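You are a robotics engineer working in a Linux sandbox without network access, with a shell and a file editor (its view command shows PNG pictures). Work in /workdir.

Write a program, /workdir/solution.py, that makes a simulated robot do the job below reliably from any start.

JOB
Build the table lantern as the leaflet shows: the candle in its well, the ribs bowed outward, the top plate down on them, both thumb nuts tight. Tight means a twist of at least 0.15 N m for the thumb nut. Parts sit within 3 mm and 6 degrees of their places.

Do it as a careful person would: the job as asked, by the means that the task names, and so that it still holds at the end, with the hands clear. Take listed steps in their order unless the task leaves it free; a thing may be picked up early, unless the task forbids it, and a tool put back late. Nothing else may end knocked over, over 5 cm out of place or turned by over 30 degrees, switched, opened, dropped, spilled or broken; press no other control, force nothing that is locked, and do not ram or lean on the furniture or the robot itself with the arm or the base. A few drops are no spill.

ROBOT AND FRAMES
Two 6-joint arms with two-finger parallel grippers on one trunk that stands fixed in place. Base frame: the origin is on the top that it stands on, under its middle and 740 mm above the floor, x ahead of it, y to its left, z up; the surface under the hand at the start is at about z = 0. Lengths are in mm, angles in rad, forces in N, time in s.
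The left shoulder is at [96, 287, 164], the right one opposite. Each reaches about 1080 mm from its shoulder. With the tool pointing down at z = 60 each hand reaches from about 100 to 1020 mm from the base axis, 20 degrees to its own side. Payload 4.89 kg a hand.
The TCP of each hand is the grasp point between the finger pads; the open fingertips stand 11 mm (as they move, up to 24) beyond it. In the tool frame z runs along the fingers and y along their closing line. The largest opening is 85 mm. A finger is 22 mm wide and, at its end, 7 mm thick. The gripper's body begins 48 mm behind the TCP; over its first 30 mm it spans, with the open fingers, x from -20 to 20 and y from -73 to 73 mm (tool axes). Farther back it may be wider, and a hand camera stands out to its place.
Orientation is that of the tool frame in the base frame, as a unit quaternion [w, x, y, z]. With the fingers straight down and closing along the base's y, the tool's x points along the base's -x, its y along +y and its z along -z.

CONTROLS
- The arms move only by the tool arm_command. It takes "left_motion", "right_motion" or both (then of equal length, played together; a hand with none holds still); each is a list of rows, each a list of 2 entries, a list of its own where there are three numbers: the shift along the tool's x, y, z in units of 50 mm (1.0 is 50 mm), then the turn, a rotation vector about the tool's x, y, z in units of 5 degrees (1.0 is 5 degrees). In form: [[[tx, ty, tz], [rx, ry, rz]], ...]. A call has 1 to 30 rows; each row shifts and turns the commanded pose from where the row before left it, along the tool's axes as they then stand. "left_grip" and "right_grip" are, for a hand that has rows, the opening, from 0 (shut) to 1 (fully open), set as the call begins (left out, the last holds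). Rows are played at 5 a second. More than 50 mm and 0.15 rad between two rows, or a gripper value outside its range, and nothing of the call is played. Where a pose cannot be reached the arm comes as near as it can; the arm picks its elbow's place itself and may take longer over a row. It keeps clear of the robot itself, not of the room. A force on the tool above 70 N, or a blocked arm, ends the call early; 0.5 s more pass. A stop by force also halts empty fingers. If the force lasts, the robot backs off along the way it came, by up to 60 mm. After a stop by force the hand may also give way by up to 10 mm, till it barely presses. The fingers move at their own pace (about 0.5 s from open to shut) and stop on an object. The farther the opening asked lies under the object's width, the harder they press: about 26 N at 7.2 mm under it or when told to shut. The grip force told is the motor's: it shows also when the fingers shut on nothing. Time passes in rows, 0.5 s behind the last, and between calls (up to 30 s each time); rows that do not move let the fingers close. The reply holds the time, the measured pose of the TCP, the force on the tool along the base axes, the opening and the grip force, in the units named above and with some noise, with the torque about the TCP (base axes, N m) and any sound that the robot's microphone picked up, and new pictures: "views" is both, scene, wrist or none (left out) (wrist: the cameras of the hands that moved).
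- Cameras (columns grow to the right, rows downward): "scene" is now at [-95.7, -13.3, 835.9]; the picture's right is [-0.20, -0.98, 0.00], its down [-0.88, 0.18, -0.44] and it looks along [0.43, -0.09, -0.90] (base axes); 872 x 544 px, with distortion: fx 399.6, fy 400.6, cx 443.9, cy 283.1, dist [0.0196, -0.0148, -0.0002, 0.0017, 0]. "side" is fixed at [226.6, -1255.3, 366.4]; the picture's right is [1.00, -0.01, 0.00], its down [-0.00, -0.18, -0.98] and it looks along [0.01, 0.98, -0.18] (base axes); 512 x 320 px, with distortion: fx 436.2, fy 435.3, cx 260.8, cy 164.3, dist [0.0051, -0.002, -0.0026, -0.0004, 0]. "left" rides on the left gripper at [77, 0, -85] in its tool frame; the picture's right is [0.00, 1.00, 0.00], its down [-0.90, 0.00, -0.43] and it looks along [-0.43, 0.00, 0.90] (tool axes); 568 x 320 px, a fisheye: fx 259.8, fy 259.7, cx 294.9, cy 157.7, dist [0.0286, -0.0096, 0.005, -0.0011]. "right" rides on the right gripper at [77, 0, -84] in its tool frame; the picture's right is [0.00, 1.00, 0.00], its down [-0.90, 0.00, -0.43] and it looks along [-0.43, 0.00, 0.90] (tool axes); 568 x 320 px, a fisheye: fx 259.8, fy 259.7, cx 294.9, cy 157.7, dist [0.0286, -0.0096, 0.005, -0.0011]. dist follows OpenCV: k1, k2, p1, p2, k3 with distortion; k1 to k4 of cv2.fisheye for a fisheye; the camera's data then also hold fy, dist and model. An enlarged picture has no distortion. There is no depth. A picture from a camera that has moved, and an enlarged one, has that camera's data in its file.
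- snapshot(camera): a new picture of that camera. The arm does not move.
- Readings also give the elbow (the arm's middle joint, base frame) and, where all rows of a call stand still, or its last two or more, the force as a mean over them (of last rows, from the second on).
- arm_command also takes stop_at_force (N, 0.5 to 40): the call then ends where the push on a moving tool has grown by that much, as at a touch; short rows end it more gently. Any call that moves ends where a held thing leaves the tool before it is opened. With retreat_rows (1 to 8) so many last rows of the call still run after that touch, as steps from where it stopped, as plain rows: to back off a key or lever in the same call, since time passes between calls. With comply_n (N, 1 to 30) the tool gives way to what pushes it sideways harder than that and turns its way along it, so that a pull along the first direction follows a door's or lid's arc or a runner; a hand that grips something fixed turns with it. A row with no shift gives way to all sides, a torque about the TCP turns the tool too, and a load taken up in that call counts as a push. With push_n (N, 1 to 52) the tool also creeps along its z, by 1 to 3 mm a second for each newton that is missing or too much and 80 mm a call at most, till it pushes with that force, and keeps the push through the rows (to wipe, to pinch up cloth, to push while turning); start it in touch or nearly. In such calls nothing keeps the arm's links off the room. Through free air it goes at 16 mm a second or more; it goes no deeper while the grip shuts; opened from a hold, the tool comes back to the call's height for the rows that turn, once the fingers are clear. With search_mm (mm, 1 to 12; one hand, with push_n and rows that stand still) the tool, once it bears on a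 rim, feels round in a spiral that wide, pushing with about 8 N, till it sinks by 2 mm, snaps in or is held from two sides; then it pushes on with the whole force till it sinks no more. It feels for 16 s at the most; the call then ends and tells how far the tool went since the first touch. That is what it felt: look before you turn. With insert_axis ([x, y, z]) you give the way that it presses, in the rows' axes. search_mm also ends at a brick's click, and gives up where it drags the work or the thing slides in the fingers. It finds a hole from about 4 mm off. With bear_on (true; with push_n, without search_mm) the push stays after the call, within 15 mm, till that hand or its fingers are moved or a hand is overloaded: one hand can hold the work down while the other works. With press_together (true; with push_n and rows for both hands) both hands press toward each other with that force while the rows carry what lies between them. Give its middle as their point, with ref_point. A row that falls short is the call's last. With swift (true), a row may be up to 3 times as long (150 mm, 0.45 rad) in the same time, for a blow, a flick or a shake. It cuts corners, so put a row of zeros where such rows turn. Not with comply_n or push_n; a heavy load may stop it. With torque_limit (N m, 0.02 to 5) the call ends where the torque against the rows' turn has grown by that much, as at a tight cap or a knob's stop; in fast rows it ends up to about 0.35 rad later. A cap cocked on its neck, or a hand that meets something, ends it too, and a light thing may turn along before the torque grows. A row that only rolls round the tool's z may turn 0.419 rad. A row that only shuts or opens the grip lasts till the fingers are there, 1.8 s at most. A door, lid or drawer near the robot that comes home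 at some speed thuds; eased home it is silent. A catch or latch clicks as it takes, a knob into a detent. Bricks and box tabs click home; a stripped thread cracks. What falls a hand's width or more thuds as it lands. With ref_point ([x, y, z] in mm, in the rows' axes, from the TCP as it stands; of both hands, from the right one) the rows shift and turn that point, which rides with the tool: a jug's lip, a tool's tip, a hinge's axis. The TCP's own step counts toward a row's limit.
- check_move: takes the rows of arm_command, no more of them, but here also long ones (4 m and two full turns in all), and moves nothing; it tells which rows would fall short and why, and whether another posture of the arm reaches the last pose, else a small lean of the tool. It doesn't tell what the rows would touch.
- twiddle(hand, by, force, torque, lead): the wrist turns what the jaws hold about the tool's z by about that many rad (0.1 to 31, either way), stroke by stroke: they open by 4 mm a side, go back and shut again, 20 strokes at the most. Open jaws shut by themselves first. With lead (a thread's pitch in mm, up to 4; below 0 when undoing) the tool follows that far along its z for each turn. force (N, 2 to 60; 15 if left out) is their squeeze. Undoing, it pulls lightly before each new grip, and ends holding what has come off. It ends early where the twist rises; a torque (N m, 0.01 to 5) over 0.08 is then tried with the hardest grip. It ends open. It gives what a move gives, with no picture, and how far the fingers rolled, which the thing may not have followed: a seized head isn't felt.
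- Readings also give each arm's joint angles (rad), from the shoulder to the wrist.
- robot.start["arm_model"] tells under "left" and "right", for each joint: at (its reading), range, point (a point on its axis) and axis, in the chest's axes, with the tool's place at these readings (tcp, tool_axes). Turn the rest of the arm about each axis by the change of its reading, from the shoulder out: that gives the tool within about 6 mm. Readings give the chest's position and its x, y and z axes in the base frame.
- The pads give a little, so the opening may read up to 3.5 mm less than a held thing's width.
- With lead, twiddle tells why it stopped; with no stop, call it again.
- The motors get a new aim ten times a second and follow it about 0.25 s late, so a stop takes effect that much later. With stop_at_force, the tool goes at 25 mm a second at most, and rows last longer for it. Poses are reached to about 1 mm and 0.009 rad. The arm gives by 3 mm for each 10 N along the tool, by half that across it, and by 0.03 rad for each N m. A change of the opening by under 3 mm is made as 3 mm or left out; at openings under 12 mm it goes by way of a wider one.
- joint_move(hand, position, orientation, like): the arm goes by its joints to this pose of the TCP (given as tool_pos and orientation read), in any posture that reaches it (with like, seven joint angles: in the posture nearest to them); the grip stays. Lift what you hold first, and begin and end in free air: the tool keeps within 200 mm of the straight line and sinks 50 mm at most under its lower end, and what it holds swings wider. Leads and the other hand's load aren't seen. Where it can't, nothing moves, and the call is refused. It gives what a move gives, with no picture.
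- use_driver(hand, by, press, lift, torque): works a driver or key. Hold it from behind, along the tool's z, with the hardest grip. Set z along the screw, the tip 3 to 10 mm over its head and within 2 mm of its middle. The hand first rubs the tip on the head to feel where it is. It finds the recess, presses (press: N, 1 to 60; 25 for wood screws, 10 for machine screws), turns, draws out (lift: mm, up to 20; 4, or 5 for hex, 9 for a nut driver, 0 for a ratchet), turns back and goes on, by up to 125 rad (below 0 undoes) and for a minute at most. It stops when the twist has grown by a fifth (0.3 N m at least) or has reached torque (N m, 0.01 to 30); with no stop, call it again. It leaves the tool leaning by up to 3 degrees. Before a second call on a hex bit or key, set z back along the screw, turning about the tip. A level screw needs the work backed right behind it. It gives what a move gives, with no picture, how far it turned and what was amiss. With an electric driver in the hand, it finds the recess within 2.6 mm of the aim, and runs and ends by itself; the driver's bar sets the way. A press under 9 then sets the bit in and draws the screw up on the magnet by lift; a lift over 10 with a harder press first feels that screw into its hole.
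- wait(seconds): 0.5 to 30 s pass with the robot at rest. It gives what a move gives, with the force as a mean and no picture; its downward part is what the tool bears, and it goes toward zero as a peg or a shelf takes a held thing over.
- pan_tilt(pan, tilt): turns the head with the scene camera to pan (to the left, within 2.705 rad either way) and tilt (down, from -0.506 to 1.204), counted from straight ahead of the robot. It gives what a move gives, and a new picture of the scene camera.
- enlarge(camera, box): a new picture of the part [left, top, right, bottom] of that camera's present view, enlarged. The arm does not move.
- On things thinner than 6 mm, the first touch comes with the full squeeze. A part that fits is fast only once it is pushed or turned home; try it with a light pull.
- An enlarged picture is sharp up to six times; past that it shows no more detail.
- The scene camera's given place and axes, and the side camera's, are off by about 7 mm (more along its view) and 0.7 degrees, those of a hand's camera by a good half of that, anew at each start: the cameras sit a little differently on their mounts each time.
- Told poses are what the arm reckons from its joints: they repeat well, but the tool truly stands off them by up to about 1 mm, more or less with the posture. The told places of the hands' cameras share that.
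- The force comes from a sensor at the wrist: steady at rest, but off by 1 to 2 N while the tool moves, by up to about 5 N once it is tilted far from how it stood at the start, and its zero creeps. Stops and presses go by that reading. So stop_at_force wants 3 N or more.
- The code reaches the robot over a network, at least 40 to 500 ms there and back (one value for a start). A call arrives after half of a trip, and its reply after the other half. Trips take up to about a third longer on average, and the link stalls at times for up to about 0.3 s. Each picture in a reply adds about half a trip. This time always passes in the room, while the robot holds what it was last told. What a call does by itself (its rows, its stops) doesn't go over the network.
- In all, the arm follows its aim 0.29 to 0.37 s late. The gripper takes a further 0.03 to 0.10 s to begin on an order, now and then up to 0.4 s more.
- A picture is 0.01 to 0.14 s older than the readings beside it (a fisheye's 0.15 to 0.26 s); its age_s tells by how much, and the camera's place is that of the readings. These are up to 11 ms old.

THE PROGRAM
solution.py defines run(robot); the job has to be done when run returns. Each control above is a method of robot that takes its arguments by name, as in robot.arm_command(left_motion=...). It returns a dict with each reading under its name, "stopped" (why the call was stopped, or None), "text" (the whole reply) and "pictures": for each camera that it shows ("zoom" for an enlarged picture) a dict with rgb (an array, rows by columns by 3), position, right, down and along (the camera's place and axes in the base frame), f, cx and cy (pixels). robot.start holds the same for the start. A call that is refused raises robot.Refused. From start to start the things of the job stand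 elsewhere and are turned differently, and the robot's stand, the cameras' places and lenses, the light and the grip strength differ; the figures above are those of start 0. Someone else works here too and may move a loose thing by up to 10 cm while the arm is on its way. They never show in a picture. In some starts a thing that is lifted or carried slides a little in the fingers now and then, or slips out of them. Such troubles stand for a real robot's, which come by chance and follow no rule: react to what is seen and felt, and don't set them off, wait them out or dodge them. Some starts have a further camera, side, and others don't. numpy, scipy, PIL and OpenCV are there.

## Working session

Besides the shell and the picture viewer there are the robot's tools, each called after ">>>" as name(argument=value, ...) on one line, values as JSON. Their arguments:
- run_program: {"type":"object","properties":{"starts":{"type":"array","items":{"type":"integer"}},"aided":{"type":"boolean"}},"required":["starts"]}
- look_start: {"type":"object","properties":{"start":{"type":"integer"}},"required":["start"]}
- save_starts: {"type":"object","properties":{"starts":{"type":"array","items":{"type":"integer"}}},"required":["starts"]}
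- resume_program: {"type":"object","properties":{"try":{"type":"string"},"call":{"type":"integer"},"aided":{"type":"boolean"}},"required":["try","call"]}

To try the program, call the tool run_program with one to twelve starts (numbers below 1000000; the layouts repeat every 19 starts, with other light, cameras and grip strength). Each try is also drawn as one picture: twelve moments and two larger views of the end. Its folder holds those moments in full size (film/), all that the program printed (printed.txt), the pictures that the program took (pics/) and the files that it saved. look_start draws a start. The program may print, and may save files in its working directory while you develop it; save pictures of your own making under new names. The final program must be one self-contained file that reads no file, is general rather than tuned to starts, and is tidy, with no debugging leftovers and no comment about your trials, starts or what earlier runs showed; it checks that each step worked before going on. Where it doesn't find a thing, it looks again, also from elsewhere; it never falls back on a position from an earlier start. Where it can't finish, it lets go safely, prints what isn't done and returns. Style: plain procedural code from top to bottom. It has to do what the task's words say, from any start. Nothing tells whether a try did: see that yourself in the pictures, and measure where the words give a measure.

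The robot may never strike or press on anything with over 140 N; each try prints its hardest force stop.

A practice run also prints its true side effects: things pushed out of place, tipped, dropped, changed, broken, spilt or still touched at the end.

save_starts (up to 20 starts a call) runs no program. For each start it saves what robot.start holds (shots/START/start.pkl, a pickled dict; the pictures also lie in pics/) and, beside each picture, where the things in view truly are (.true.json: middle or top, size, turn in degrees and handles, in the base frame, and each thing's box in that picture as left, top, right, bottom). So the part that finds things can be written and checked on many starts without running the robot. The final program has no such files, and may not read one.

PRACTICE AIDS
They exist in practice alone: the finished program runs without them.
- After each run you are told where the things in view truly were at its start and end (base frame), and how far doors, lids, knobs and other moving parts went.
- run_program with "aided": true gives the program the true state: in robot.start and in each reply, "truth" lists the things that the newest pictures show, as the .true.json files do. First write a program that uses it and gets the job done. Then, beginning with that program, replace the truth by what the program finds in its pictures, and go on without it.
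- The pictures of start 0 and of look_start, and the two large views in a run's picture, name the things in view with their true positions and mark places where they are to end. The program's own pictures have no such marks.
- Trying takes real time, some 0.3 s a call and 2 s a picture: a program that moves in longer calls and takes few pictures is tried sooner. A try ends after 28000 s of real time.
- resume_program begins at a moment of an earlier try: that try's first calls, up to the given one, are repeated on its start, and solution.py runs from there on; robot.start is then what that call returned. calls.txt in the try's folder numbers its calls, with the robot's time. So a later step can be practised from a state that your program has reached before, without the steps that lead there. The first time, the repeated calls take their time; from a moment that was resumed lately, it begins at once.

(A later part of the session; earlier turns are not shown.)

View /workdir/tmp/v.png

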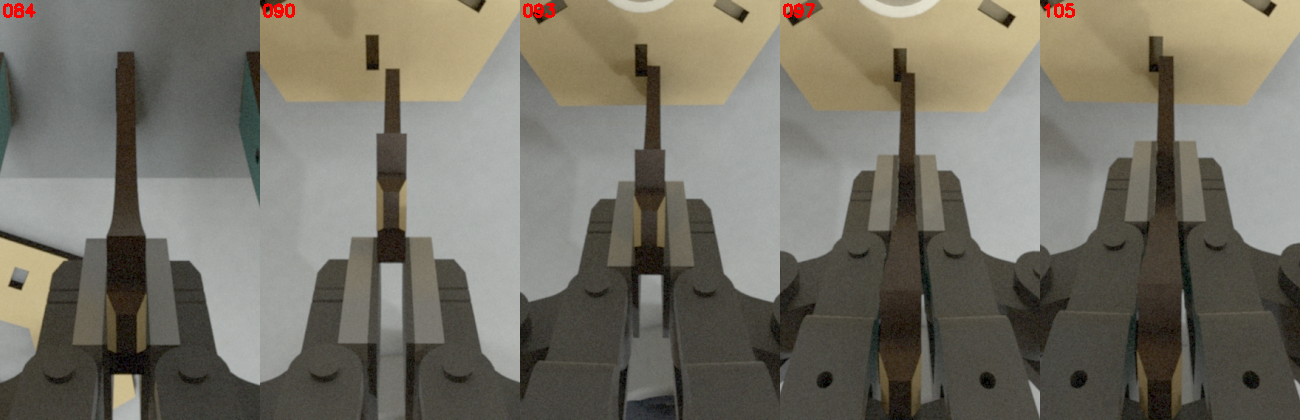

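```bash
cd /workdir && wc -l src/*.py && cat src/p1_arm.py
```

```text
  461 src/p1_arm.py
  153 src/p2_parts.py
  413 src/p3_see.py
  332 src/p4_look.py
  566 src/p5_do.py
 1925 total
"""Builds the table lantern: candle, six ribs, top plate, two thumb nuts.

The hand cameras find the parts by their colours and measure them by their edges. Each part is taken, lined up over
its seat, lowered until it touches, and looked at again. The nuts are run down their rods and then tightened while
the other hand holds the base. A part that has been moved or dropped is looked for and taken anew.

Lengths are in mm and angles in rad. A pose is a 4 x 4 matrix in the base frame.
"""
import cv2
import numpy as np
from scipy import ndimage
from scipy.spatial import cKDTree
from scipy.spatial.distance import cdist
from scipy.spatial.transform import Rotation

HANDS = ('left', 'right')
OTHER = {'left': 'right', 'right': 'left'}
UP = np.array([0, 0, 1.0])
DOWN = np.diag([-1.0, 1.0, -1.0, 1.0])
STILL = [[[0, 0, 0], [0, 0, 0]]]
NO_BALLS = np.zeros((0, 4))

readings = {}   # the robot's newest readings
arms = {}       # per hand: the arm's shape, commanded pose, opening, camera and load
things = {}     # per part: its kind and its pose, as last seen
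room = {}       # the walls and whatever else stays put
dice = np.random.default_rng(0)


class Trouble(Exception):
    """A step did not go as it should."""


# ---------------------------------------------------------------- poses

def shift(x=0.0, y=0.0, z=0.0):
    pose = np.eye(4)
    pose[:3, 3] = x, y, z
    return pose


def turn(x=0.0, y=0.0, z=0.0):
    pose = np.eye(4)
    pose[:3, :3] = Rotation.from_rotvec([x, y, z]).as_matrix()
    return pose


def above(pose, height):
    return shift(z=height) @ pose


def behind(pose, distance):
    return pose @ shift(z=-distance)


def inverse(pose):
    return np.linalg.inv(pose)


def apply(pose, points):
    return np.asarray(points) @ pose[:3, :3].T + pose[:3, 3]


def unit(vectors):
    return vectors / (np.linalg.norm(vectors, axis=-1, keepdims=True) + 1e-12)


def rotvec(pose):
    return Rotation.from_matrix(pose[..., :3, :3]).as_rotvec()


def yaw_of(pose):
    return np.arctan2(pose[1, 0], pose[0, 0])


def apart(a, b):
    """Distance and angle between two poses."""
    return np.linalg.norm(a[:3, 3] - b[:3, 3]), np.linalg.norm(rotvec(inverse(a) @ b))


def straight(a, b, step):
    """Poses from a (left out) to b along a line, at most step apart."""
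    distance, angle = apart(a, b)
    count = max(1, int(np.ceil(max(distance / step, angle / min(0.14, step / 150)))))
    spin, way = rotvec(inverse(a) @ b), b[:3, 3] - a[:3, 3]
    return [shift(*way * k / count) @ a @ turn(*spin * k / count) for k in range(1, count + 1)]


# ---------------------------------------------------------------- the arms' shape

def arm_shape(start, hand):
    """Link lengths and joint ranges, from the robot's own model."""
    model = start['arm_model'][hand]
    points, axes = np.array(model['point']), np.array(model['axis'])
    in_plane = points - np.outer((points - points[0]) @ axes[1], axes[1])
    return dict(foot=points[0] + start['chest position'], side=np.sign(axes[0][2]),
                upper=np.linalg.norm(in_plane[3] - in_plane[1]),
                fore=np.linalg.norm(in_plane[4] - in_plane[3]),
                offset=(points[5] - points[0]) @ axes[1],
                wrist=abs((points[6] - points[5]) @ axes[5]),
                tool=abs((model['tcp'] - points[5]) @ axes[6]),
                range=np.delete(np.array(model['range']), 2, 0))


def joints_for(hand, poses):
    """The six joint angles for each pose; the elbow is straight where it is out of reach."""
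    arm = arms[hand]
    poses = np.reshape(poses, (-1, 4, 4))
    x, z = poses[:, :3, 0], poses[:, :3, 2]
    wrist = poses[:, :3, 3] - arm['tool'] * z - arm['foot']
    sine = arm['offset'] / np.hypot(*wrist[:, :2].T)
    heading = np.arctan2(wrist[:, 1], wrist[:, 0]) - np.arcsin(sine.clip(-1, 1))
    ahead = np.c_[np.cos(heading), np.sin(heading), 0 * heading]
    across = np.cross(UP, ahead)
    link = unit(np.cross(z, across))
    reach = wrist - arm['wrist'] * link
    out, up = (reach * ahead).sum(1), reach[:, 2]
    cosine = (out**2 + up**2 - arm['upper']**2 - arm['fore']**2) / (2 * arm['upper'] * arm['fore'])
    elbow = np.arccos(cosine.clip(-1, 1)) * (abs(sine) < 0.95)
    lean = np.arctan2(out, up) - np.arctan2(arm['fore'] * np.sin(elbow), arm['upper'] + arm['fore'] * np.cos(elbow))
    pitch = lean + elbow + np.arctan2(link[:, 2], (link * ahead).sum(1))
    swing = np.arccos((arm['side'] * (z * across).sum(1)).clip(-1, 1))
    roll = np.arctan2(-(x * np.cross(z, link)).sum(1), -(x * link).sum(1))
    return np.c_[arm['side'] * heading, lean, elbow, pitch, swing, arm['side'] * roll]


def joints_now(hand):
    return joints_for(hand, arms[hand]['aim'])[0]


def posture(hand, joints):
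    """The tool's poses and the arm's links (end, end, radius) at these joint angles."""
    arm = arms[hand]
    heading, lean, elbow, pitch, swing, roll = np.reshape(joints, (-1, 6)).T[..., None]
    side = arm['side']
    ahead = np.hstack([np.cos(heading), side * np.sin(heading), 0 * heading])
    inward = side * np.cross(UP, ahead)
    foot = arm['foot'] + 0 * ahead
    bend = foot + arm['upper'] * (np.sin(lean) * ahead + np.cos(lean) * UP)
    end = bend + arm['fore'] * (np.sin(lean + elbow) * ahead + np.cos(lean + elbow) * UP)
    link = np.cos(lean + elbow - pitch) * ahead - np.sin(lean + elbow - pitch) * UP
    z = np.cos(swing) * inward + side * np.sin(swing) * np.cross(inward, link)
    x = -np.cos(roll) * link - side * np.sin(roll) * np.cross(z, link)
    knuckle = end + abs(arm['offset']) * inward
    wrist = knuckle + arm['wrist'] * link
    poses = np.tile(np.eye(4), (len(z), 1, 1))
    poses[:, :3] = np.stack([x, np.cross(z, x), z, wrist + arm['tool'] * z], axis=2)
    links = [(foot - 130 * UP, foot + 15 * UP, 76), (foot, foot + 160 * inward, 68),
             (foot + 138 * inward, bend + 138 * inward, 60), (bend + 160 * inward, bend, 66),
             (bend + 7 * inward, end + 7 * inward, 52), (end - 20 * inward, knuckle, 48),
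             (knuckle - 30 * link, wrist, 48), (wrist - 30 * z, wrist + (arm['tool'] - 165) * z, 44)]
    return poses, links


def finger_tip(width):
    """How far the fingertips stand beyond the TCP at this opening."""
    return np.sqrt(57.5**2 - (width / 2 - 5.7)**2) - 33.0


def hand_boxes(width):
    """The fingers (8), knuckles (6), body and camera (4) as boxes (low corner, high corner) in the tool frame."""
    face, tip = width / 2, finger_tip(width)
    knee = tip - 44.5
    finger = np.array([[[-11, face, knee + 5], [11, face + 7, tip]],
                       [[-7.5, face, knee], [7.5, face + 13.5, tip - 6]],
                       [[-14.5, face, knee - 13], [14.5, face + 20, knee + 4]],
                       [[-14, face, knee - 13], [14, face + 32, knee - 1]],
                       [[-14, 0, knee - 28], [14, face / 2 + 52, knee - 13]],
                       [[-14, 0, -95], [14, face / 4 + 64, knee - 28]],
                       [[-19.5, 0, -90], [19.5, max(face + 14, 20), knee - 8]]])
    mirrored = np.sort(finger * [1, -1, 1], axis=1)
    body = [[[-58, -18, -170], [38, 18, -77]], [[-29, -29, -170], [29, 29, -85]], [[-18, -41, -170], [18, 41, -85]],
            [[30, -20, -115], [100, 20, -76]]]
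    return np.vstack([finger[:4], mirrored[:4], finger[4:], mirrored[4:], body])


# ---------------------------------------------------------------- keeping clear

def beads(a, b, radius, step):
    """Balls (x, y, z, radius) strung from a to b."""
    count = int(np.linalg.norm(np.subtract(b, a)) / step) + 2
    return np.c_[np.linspace(a, b, count), np.full(count, radius)]


def placed(pose, balls):
    return np.c_[apply(pose, balls[:, :3]), balls[:, 3]]


def foot_balls(hand):
    return beads(arms[hand]['foot'] - 130 * UP, arms[hand]['foot'] + 15 * UP, 98, 30)


def arm_balls(hand, joints):
    """An arm with its hand, as balls."""
    poses, links = posture(hand, joints)
    face = arms[hand]['width'] / 2
    balls = [foot_balls(hand)] + [beads(a[0], b[0], radius + 15, 30) for a, b, radius in links[1:]]
    palm = [beads([0, -45, -65], [0, 45, -65], 42, 30), beads([0, 0, -110], [0, 0, -140], 58, 30), beads([0, 0, -95], [78, 0, -95], 40, 30)]
    fingers = [beads([0, side * (face + 2), 10], [0, side * (face + 17), -30], 20, 12) for side in (-1, 1)]
    return np.vstack(balls + [placed(poses[0], np.vstack(palm + fingers))])


def obstacles(hand, other_at=None, skip=()):
    """All that this hand's arm has to keep clear of, as balls; of the other arm just the foot, unless its joints are given."""
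    balls = [*room['fixed'].values(), foot_balls(OTHER[hand]) if other_at is None else arm_balls(OTHER[hand], other_at)]
    return np.vstack(balls + [placed(thing['pose'], BALLS[thing['kind']]) for name, thing in things.items()
                              if name not in skip and name != arms[hand]['load']])


def link_gap(a, b, points):
    """Distances from points (n or 1, m, 3) to the segments from a to b (n, 3)."""
    way, to = (b - a)[:, None], points - a[:, None]
    along = np.clip((to * way).sum(2) / (way * way).sum(2), 0, 1)
    return np.linalg.norm(to - along[..., None] * way, axis=2)


def clearance(hand, joints, balls, width, load=None):
    """For each posture, the room that the hand, its load (balls in the tool frame) and the arm have to spare."""
    joints = np.reshape(joints, (-1, 6))
    arm, (_, lean, elbow, pitch, swing, _) = arms[hand], joints.T
    out = arm['upper'] * np.sin(lean) + arm['fore'] * np.sin(lean + elbow) + arm['wrist'] * np.cos(lean + elbow - pitch)
    # How far the joints are from their stops, and from the postures in which the arm could flip over.
    leeway = np.c_[joints - arm['range'][:, 0], arm['range'][:, 1] - joints,
                   (elbow - 0.15) / 3, 1.35 - abs(swing - np.pi / 2), (out - 40) / 400].min(1)
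    valid = leeway > 0
    result = np.where(valid, 200 * leeway - 10, -1000)
    if not valid.any():
        return result
    poses, links = posture(hand, joints[valid])
    boxes = hand_boxes(width)
    corners = np.array([[box[i, 0], box[j, 1], box[k, 2], 0] for box in boxes for i, j, k in np.ndindex(2, 2, 2)])
    outer = corners if load is None else np.vstack([corners, load])
    points = outer[:, :3] @ poses[:, :3, :3].transpose(0, 2, 1) + poses[:, None, :3, 3]
    gaps = [8 * (points[..., 2] - outer[:, 3] - room['floor']).min(1), (room['walls'] - points[..., :2]).min((1, 2)) - 15]
    for index, (a, b, radius) in enumerate(links):
        if index > 0:
            gaps.append((link_gap(a, b, balls[None, :, :3]) - balls[:, 3]).min(1) - radius - 5)
            gaps.append((room['walls'] - np.maximum(a, b)[:, :2]).min(1) - radius - 10)
            gaps.append(np.minimum(a, b)[:, 2] - radius - 10)
        if index < 5:
            gaps.append((link_gap(a, b, points) - outer[:, 3]).min(1) - radius - 15)
        if index < 3:
            gaps += [link_gap(a, b, np.stack([c, d], 1)).min(1) - radius - size - 10 for c, d, size in links[5:]]
    gaps = np.min(gaps, axis=0)
    for index, pose in enumerate(poses):
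        near = placed(inverse(pose), balls)
        near = near[np.linalg.norm(near[:, :3], axis=1) - near[:, 3] < 190]
        if len(near):
            outside = np.maximum(boxes[:, None, 0] - near[:, :3], near[:, :3] - boxes[:, None, 1])
            distance = np.linalg.norm(np.maximum(outside, 0), axis=2) + np.minimum(outside.max(2), 0)
            gaps[index] = min(gaps[index], (distance - near[:, 3]).min())
            if load is not None:
                distance = np.linalg.norm(load[:, None, :3] - near[:, :3], axis=2)
                gaps[index] = min(gaps[index], (distance - near[:, 3] - load[:, 3:]).min())
    result[valid] = np.minimum(result[valid], gaps)
    return result


def load_balls(hand):
    """What the hand carries, as balls in the tool frame, with room for it to slide in the fingers."""
    name = arms[hand]['load']
    if name is None:
        return None
    balls = placed(arms[hand]['hold'], BALLS[things[name]['kind']][::2])
    return np.vstack([balls, balls[1::2] + [0, 0, 25, 0]])


def sweep(hand, a, b, step):
    """Postures along the straight joint move from a (left out) to b, the tool going at most step (or a row's turn) between them."""
    poses = posture(hand, np.linspace(a, b, 60))[0]
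    lengths = np.linalg.norm(np.diff(poses[:, :3, 3], axis=0), axis=1) / step
    angles = np.linalg.norm(rotvec(inverse(poses[:-1]) @ poses[1:]), axis=1) / 0.14
    gone = np.r_[0, np.cumsum(np.maximum(np.maximum(lengths, angles), abs(b - a).max() / 59 / 0.2) + 1e-9)]
    shares = np.interp(np.linspace(0, gone[-1], int(gone[-1]) + 2), gone, np.linspace(0, 1, 60))
    return a + shares[1:, None] * (b - a)


def find_route(hand, goal, balls, width, margin=12.0):
    """Postures that lead from where the arm is to the goal pose without touching anything, or None."""
    arm, load = arms[hand], load_balls(hand)
    ends = joints_for(hand, [arm['aim'], goal])
    spare = clearance(hand, ends, balls, width, load)
    if spare[1] < 0:
        return None
    needed = max(min(margin, spare.min() - 1), -25)
    known = {}

    def free(a, b):
        key = (a.tobytes(), b.tobytes())
        if key not in known:
            postures = sweep(hand, a, b, 15)[::-1]
            known[key] = all(clearance(hand, postures[k::4], balls, width, load).min(initial=needed) >= needed for k in (0, 2, 1, 3))
        return known[key]

    def raised(pose, height):
        return shift(z=max(0, height - pose[2, 3])) @ pose

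    routes = [[ends[0], *joints_for(hand, [raised(arm['aim'], height), raised(goal, height)]), ends[1]]
              for height in (0, 120, 200, 260, 330, 400, 480)]
    for route in routes:
        if all(free(a, b) for a, b in zip(route, route[1:])):
            return route
    exits = [[route[k] for route in routes if free(ends[k - 1], route[k])] for k in (1, 2)]
    for _ in range(300 if all(exits) else 0):
        first, last = (options[dice.integers(len(options))] for options in exits)
        via = first + dice.random() * (last - first) + dice.normal(size=6) * [0.5, 0.4, 0.5, 0, 0, 0.5]
        via[3] = via[1] + via[2] + (first + last)[1:4] @ [-0.5, -0.5, 0.5]
        if clearance(hand, via, balls, width, load)[0] >= needed and free(first, via) and free(via, last):
            return [ends[0], first, via, last, ends[1]]
    return find_route(hand, goal, balls, width, 3.0) if needed > 3 else None


def plan(hand, goal, later=(), width=None, alone=False):
    """Routes (hand, postures) that bring this hand to the goal and leave it room for later poses; or None.
    The other arm first makes way if it has to, unless this hand is to move alone."""
    other, width = OTHER[hand], width or arms[hand]['width']
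    joints, now = joints_for(hand, [arms[hand]['aim'], goal, *later]), joints_now(other)
    needed = [np.vstack([arm_balls(hand, each) for each in postures]) for postures in (joints[1:], np.linspace(*joints[:2], 5)[:-1])]

    def gaps(park):
        balls = arm_balls(other, park)
        return np.array([(cdist(balls[:, :3], mine[:, :3]) - balls[:, 3:] - mine[:, 3]).min() for mine in needed])

    parks, in_the_way = now[None], obstacles(other, joints[0])
    if not alone and gaps(now).min() < 40:
        parks = np.array([[heading, lean, elbow, lean + elbow, np.pi / 2, np.clip(now[5], -1.5, 1.5)]
                          for heading in np.arange(-2.0, 2.01, 0.2)
                          for lean, elbow in ((0.1, 1.3), (0.05, 0.8), (-0.25, 1.5), (-0.3, 0.9), (-0.6, 1.5), (0.4, 0.5))])
        parks = np.vstack([now, parks[clearance(other, parks, in_the_way, arms[other]['width'], load_balls(other)) > 10]])
    merits = np.array([np.minimum(gaps(park), 70) @ [1, 0.5] - 12 * abs(park - now)[:3].sum() for park in parks])
    for index in np.argsort(-merits)[:5]:
        park = parks[index]
        if clearance(hand, joints[1:], arm_balls(other, park), width).min() > (-5 if alone else 0):
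            aside = find_route(other, posture(other, park)[0][0], in_the_way, arms[other]['width']) if index else []
            route = aside is not None and find_route(hand, goal, obstacles(hand, park), width)
            if route:
                return [(other, aside), (hand, route)]
    return None


def rooms_at(hand, poses, width, rises=(0,), backs=(), skip=(), load=None):
    """For each tool pose, the least clearance at these distances above and behind it, given that the other arm can make way."""
    poses, balls = np.reshape(poses, (-1, 4, 4)), obstacles(hand, None, skip)
    spare = np.full(len(poses), 1000.0)
    for moved in [above(poses, height) for height in rises] + [behind(poses, back) for back in backs]:
        open_ = spare > -5
        spare[open_] = np.minimum(spare[open_], clearance(hand, joints_for(hand, moved[open_]), balls, width, load))
    return spare


def effort(hand, poses):
    """How far the arm's joints are from each pose."""
    return abs(joints_for(hand, poses) - joints_now(hand)) @ [2, 1, 1, 0, 1, 0.5]


# ---------------------------------------------------------------- moving

def note(reply):
    readings.update({key: value for key, value in reply.items() if key != 'pictures'})
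    return reply


def tool_pose(hand):
    w, x, y, z = readings[hand + '_orientation']
    pose = shift(*readings[hand + '_tool_pos'])
    pose[:3, :3] = Rotation.from_quat([x, y, z, w]).as_matrix()
    return pose


def follow(hand):
    """Corrects the commanded pose from the readings where the arm has ended up off it, and keeps track of the load."""
    arm, aim, told = arms[hand], arms[hand]['aim'], tool_pose(hand)
    distance, angle = apart(aim, told)
    if distance > 1.5:
        aim[:3, 3] = told[:3, 3]
    if angle > 0.012:
        aim[:3, :3] = told[:3, :3]
    if arm['load']:
        things[arm['load']]['pose'] = told @ arm['hold']


def play(robot, hand, poses, **options):
    """Leads the tool through the poses. Returns why it was stopped, or None."""
    arm = arms[hand]
    whole = np.array([arm['aim'], *poses])
    for first in range(0, len(poses), 30):
        chain = whole[first:first + 31]
        steps = inverse(chain[:-1]) @ chain[1:]
        rows = [[(step[:3, 3] / 50).tolist(), (np.degrees(rotvec(step)) / 5).tolist()] for step in steps]
        reply = note(robot.arm_command(**{hand + '_motion': rows}, **options))
        arm['aim'] = chain[-1].copy()
        follow(hand)
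        if arm['load'] and 'left the tool' in (reply['stopped'] or ''):
            raise Trouble(f'the {arm["load"]} has slipped out of the fingers')
        if reply['stopped']:
            return reply['stopped']
    return None


def slide(robot, hand, goal, step=40, **options):
    """Moves the tool to the goal in a straight line. Returns why it was stopped, or None."""
    return play(robot, hand, [*straight(arms[hand]['aim'], goal, step), goal], **options)


def wrist_roll(hand, poses):
    """Where the wrist's last joint stands at these poses, counted clockwise as seen from behind the tool."""
    return arms[hand]['side'] * joints_for(hand, poses)[:, 5]


def roll_to(robot, hand, angle, step=0.4, **options):
    """Turns the tool about its own axis till the wrist's last joint is at this angle. Returns why it was stopped, or None."""
    change = angle - wrist_roll(hand, arms[hand]['aim'])[0]
    count = min(int(abs(change) / step) + 1, 29)
    rows = [[[0, 0, 0], [0, 0, np.degrees(change / count) / 5]]] * count
    reply = note(robot.arm_command(**{hand + '_motion': rows + STILL}, **options))
    arms[hand]['aim'] = arms[hand]['aim'] @ turn(z=change)
    follow(hand)
    return reply['stopped']


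def set_fingers(robot, hand, width):
    note(robot.arm_command(**{hand + '_motion': STILL * 2, hand + '_grip': width / 85}))
    arms[hand]['width'] = max(readings[hand + '_width'], 0.0)
    follow(hand)


def drive(robot, routes):
    """Takes the arms along their routes, one after the other."""
    for hand, route in routes:
        legs = [posture(hand, sweep(hand, a, b, 45))[0] for a, b in zip(route, route[1:]) if abs(a - b).max() > 1e-6]
        if legs:
            stopped = play(robot, hand, [pose for leg in legs for pose in (*leg, leg[-1])])
            distance, angle = apart(tool_pose(hand), legs[-1][-1])
            if stopped or distance > 8 or angle > 0.03:
                raise Trouble(f'the {hand} arm did not get there: {stopped}')


def go(robot, hand, goal, later=(), alone=False):
    """Takes the tool to the goal pose by a free way."""
    routes = plan(hand, goal, later, alone=alone)
    if routes is None:
        raise Trouble(f'the {hand} arm has no free way')
    drive(robot, routes)


def rise(robot, hand, height):
    """Lifts the hand to this height, or as far as it has room. Where it is hemmed in, it steps aside."""
    arm, balls = arms[hand], obstacles(hand, joints_now(OTHER[hand]))
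    for attempt in range(3):
        if arm['aim'][2, 3] > height - 10:
            return
        steps = [shift(*aside) @ arm['aim'] for aside in polygon(20, 12)]
        spare = clearance(hand, joints_for(hand, steps), balls, arm['width'], load_balls(hand))
        if attempt and spare.max() > 3:
            slide(robot, hand, steps[spare.argmax()], 10)
        poses = np.array([arm['aim'], *straight(arm['aim'], above(arm['aim'], height - arm['aim'][2, 3]), 25)])
        spare = clearance(hand, joints_for(hand, poses), balls, arm['width'])
        count = np.cumprod(spare > min(spare[0], 2) - 2).sum()
        play(robot, hand, [*poses[1:count], poses[count - 1]])
```

```bash
cd /workdir && cat src/p2_parts.py && cat tmp/ed.py && cat dev/build.sh
```

```text
# ---------------------------------------------------------------- the parts, each in its own frame

ROD_RADIUS, ROD_TOP, SLOT_RADIUS, BASE_TOP, WELL_FLOOR = 54.0, 156.0, 48.0, 18.0, 6.0
RIB_HEIGHT, TENON, PLATE_TOP, PITCH = 120.0, 11.5, 144.0, 0.8


def polygon(radius, corners, z=0.0):
    angles = np.arange(corners) * 2 * np.pi / corners
    return np.c_[radius * np.cos(angles), radius * np.sin(angles), np.full(corners, z)]


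def rib_line(across, heights):
    """Points of a rib's middle plane: across runs from -1 (hollow edge) to 1 (bowed edge); its foot is at z = 0."""
    bow = np.sin(np.pi * heights / RIB_HEIGHT)
    return np.c_[16 * bow + across * (14 - 3.5 * bow), 0 * heights, heights]


def rim(corners, size, step=7):
    """Balls of this size round a polygon."""
    return np.vstack([beads(a, b, size, step)[1:] for a, b in zip(corners, np.roll(corners, 1, 0))])


def slab(radius, z, size, step=14, hole=0):
    """A hexagonal plate as balls of this size."""
    return np.vstack([rim(polygon(r, 6, z), size, step) for r in np.arange(radius - size * 0.8, hole, -step)])


def with_radius(points, radius):
    return np.c_[points, np.full(len(points), radius)]


def edge(a, b, face, far_face, colour, step):
    """Rows of: a point on the edge, its direction, the normal of the face on its left, that of the face
    which has to be turned away for the edge to show, and the mix of colours in which the left side is brighter."""
    count = int(np.ceil(np.linalg.norm(b - a) / step))
    return [np.r_[a + (b - a) * (k + 0.5) / count, unit(b - a), face, far_face, colour] for k in range(count)]


def outline(corners, face, colour, step):
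    """The edges of a flat face, from its corners (anticlockwise; clockwise for a hole)."""
    return [row for a, b in zip(corners, np.roll(corners, -1, 0)) for row in edge(a, b, face, np.zeros(3), colour, step)]


def silhouette(rings, colour, step):
    """The edges that may bound a solid, from its cross-sections (anticlockwise, bottom to top)."""
    rings = np.array([0 * rings[0] + rings[0].mean(0), *rings, 0 * rings[-1] + rings[-1].mean(0)])
    quads = np.stack([rings[:-1], np.roll(rings[:-1], -1, 1), np.roll(rings[1:], -1, 1), rings[1:]])
    faces = unit(np.cross(quads[2] - quads[0], quads[3] - quads[1]))
    beside = [np.roll(faces, 1, 0), np.roll(faces, -1, 1), np.roll(faces, -1, 0), np.roll(faces, 1, 1)]
    return [row for side, k, j in np.ndindex(quads.shape[:3]) if faces[k, j] @ beside[side][k, j] < 0.9999
            for row in edge(quads[side, k, j], quads[(side + 1) % 4, k, j], faces[k, j], beside[side][k, j], colour, step)]


def rectangle(length, width, z):
    return np.array([[-1, -1, 0], [1, -1, 0], [1, 1, 0], [-1, 1, 0]]) * [length / 2, width / 2, 0] + [0, 0, z]


def slot(index):
    """The pose, in the base's frame, of the rib that stands in this slot."""
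    return turn(z=np.pi / 6 + index * np.pi / 3) @ shift(SLOT_RADIUS, 0, BASE_TOP)


def plate_edges(radius, z, hole, slot_length, slot_width):
    rows = outline(polygon(radius, 6, z), UP, WOOD, 4) + outline(polygon(hole, 6, z)[::-1], UP, WOOD, 5)
    for index in range(6):
        rows += outline(apply(slot(index), rectangle(slot_length, slot_width, z - BASE_TOP))[::-1], UP, WOOD, 4)
    return rows


def rib_edges():
    heights = np.linspace(0, RIB_HEIGHT, 25)
    hollow, bowed, half = rib_line(-1, heights), rib_line(1, heights), np.array([0, 3, 0])
    rows = silhouette(np.stack([hollow - half, bowed - half, bowed + half, hollow + half], 1), DARK, 3)
    rows += 4 * [row for row in rows if abs(row[4]) > 0.9 and abs(row[2] - RIB_HEIGHT / 2) > 59]   # its ends count more
    for side in (-1, 1):
        corners = np.vstack([bowed, hollow[::-1]]) + side * half
        rows += outline(corners[::-side], [0, side, 0], TEAL, 5)
        for centre in rib_line(0, RIB_HEIGHT * np.linspace(0.26, 0.74, 5)):
            rows += outline(polygon(2.5, 8)[::side, [0, 2, 1]] + centre + side * half, [0, side, 0], TEAL, 5)
        bevel = np.array([[-5.5, 3, 122.5], [-3.75, 1.55, 125.5], [3.75, 1.55, 125.5], [5.5, 3, 122.5]]) * [side, side, 1]
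        for a, b, step in zip(bevel, bevel[1:], (0.35, 1.5, 0.35)):
            rows += edge(a, b, [0, 0.9 * side, 0.44], np.zeros(3), -DARK, step)
    return rows


WOOD, TEAL, FLAME, DARK, ANY = np.array([[0.7, 0.3, -0.6], [-1, 0.5, 0.5], [0.5, 0, -0.8], [-0.5, -0.4, -0.4], [0, 0, 0]])
EDGES = {   # what the cameras measure
    'base': np.array(plate_edges(82, BASE_TOP, 23.2, 16.4, 6.3)),
    'top': np.array(plate_edges(76, 6, 26.06, 11.9, 6.8)
                    + [row for x in (-ROD_RADIUS, ROD_RADIUS) for row in outline(polygon(3, 12, 6)[::-1] + [x, 0, 0], UP, WOOD, 3)]),
    'rods': np.array([row for x in (-ROD_RADIUS, ROD_RADIUS)
                      for row in silhouette([polygon(2.5, 12, z) + [x, 0, 0] for z in (30, ROD_TOP - 3)], ANY, 5)]),
    'rib': np.array(rib_edges()),
    'candle': np.array(silhouette([polygon(radius, 48, z) for radius, z in ((19, 0), (19, 47.8), (17.8, 49.3))], ANY, 3)
                       + outline(polygon(15, 36, 49.3)[::-1], UP, ANY, 3)
                       + silhouette([polygon(radius, 24, z) for radius, z in ((1.6, 45.8), (4.65, 53.3), (3.4, 60.6), (0.75, 68.5))],
                                    FLAME, 1.5)),
    'nut': np.array(silhouette([polygon(13, 12, 6), polygon(13, 12, 15)], ANY, 1.5)
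                    + outline(polygon(2.8, 24, 15)[::-1], UP, -DARK, 1) + outline(polygon(2.8, 24, 0), -UP, -DARK, 1)
                    + outline(polygon(7, 24, 0)[::-1], -UP, ANY, 2)),
    'foot': np.array(silhouette([rectangle(16, 6, 2 - TENON), rectangle(16, 6, -2)], ANY, 1)),
}
BALLS = {   # what the arms keep clear of
    'base': np.vstack([slab(80, 9, 9), rim(polygon(79, 6, BASE_TOP - 2.5), 2.5)]
                      + [beads([x, 0, 20], [x, 0, ROD_TOP - 2], 2.5, 4) for x in (-ROD_RADIUS, ROD_RADIUS)]),
    'top': np.vstack([slab(76, 3, 3)] + [beads([0, -33, z], [0, 33, z], 3, 6) for z in (12, 24, 36, 45)]),
    'rib': np.vstack([with_radius(rib_line(across, np.linspace(2, RIB_HEIGHT - 2, 22)), 3) for across in (-0.78, 0, 0.78)]
                     + [beads([-5, 0, 3 - TENON], [5, 0, 3 - TENON], 3, 5), beads([-3, 0, RIB_HEIGHT + 2], [3, 0, RIB_HEIGHT + 2], 3, 5)]),
    'candle': np.vstack([with_radius(polygon(13, 10, z), 6) for z in (6, 18, 31, 43)] + [beads([0, 0, 53], [0, 0, 64], 3.5, 5)]),
    'nut': np.vstack([with_radius(polygon(8, 10, 10), 5), [[0, 0, 6, 6]]]),
    'rack': np.vstack([beads([-26, y, -9], [26, y, -9], 9, 13) for y in (-11, 0, 11)] + [rim(rectangle(65, 35, -2.5), 2.5)]),
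}
SCREENS = dict(BALLS, top=np.vstack([BALLS['top'], slab(76, 3, 4.5, 7, 26)]))
MIDDLE = {kind: (balls[:, :3].min(0) + balls[:, :3].max(0)) / 2 for kind, balls in BALLS.items()}
SIZE = {kind: (np.linalg.norm(balls[:, :3] - MIDDLE[kind], axis=1) + balls[:, 3]).max() for kind, balls in BALLS.items()}
PARTS = {'base': 1, 'top': 1, 'rib': 6, 'candle': 1, 'nut': 2}
ALL_ROUND = np.radians(np.arange(0, 360, 30))
SEATS = {   # in the base's frame
    'candle': [shift(z=WELL_FLOOR) @ turn(z=yaw) for yaw in np.radians(np.arange(0, 360, 15))],
    'rib': [slot(index) for index in range(6)],
    'top': [shift(z=BASE_TOP + RIB_HEIGHT) @ turn(z=yaw) for yaw in (0, np.pi)],
    'nut': [shift(x, 0, PLATE_TOP) @ turn(z=yaw) for x in (-ROD_RADIUS, ROD_RADIUS) for yaw in ALL_ROUND],
}


def grip_width(kind, grasp):
    """How wide a part is between the fingers; a rib may also be held by its edges."""
    return 22 if kind == 'rib' and abs(grasp[0, 1]) > 0.7 else {'rib': 6, 'top': 6, 'candle': 38, 'nut': 25}[kind]


def standing(pose):
    return pose[2, 2] > np.cos(0.12)


def level(pose):
    return shift(*pose[:3, 3]) @ turn(z=yaw_of(pose))


def nearest_turn(pose, kind, like):
    """The same placing of a symmetrical part, with its frame turned as near as can be to that of another pose."""
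    step = 2 * np.pi / {'rib': 1, 'top': 2, 'base': 2, 'nut': 12, 'candle': 360}[kind]
    return pose @ turn(z=step * np.round(yaw_of(inverse(pose) @ like) / step))


def loose(kind):
    return [name for name, thing in things.items() if thing['kind'] == kind and 'seat' not in thing]


def vacant(kind, seats=None):
    taken = [thing['seat'] for thing in things.values() if thing['kind'] == kind and 'seat' in thing]
    return [seat for seat in seats or SEATS[kind] if all(apart(seat, other)[0] > 20 for other in taken)]


import re
def sub(f, a, b, n=1):
    s = open('src/' + f).read()
    assert s.count(a) >= 1, (f, a)
    assert n == 0 or s.count(a) == n, (f, a, s.count(a))
    open('src/' + f, 'w').write(s.replace(a, b))
def between(f, start, end, new):
    s = open('src/' + f).read()
    i = s.index(start); j = s.index(end, i) if end else len(s)
    open('src/' + f, 'w').write(s[:i] + new + s[j:])
#!/bin/bash
# usage: build.sh [extra.py ...]   (development build with logging)
cd /workdir
{ cat src/p*.py; echo; echo "TRACE = 'twist_tight calibrate choose take put look_over search screw_down tighten recover find_again hand_over set_down restore let_go check_seat'.split(); DUMP_STATE = ('choose', 'screw_down', 'tighten', 'recover')"; for f in "$@"; do cat $f; done; cat dev/debug.py; } > solution.py
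python3 -m py_compile solution.py
```

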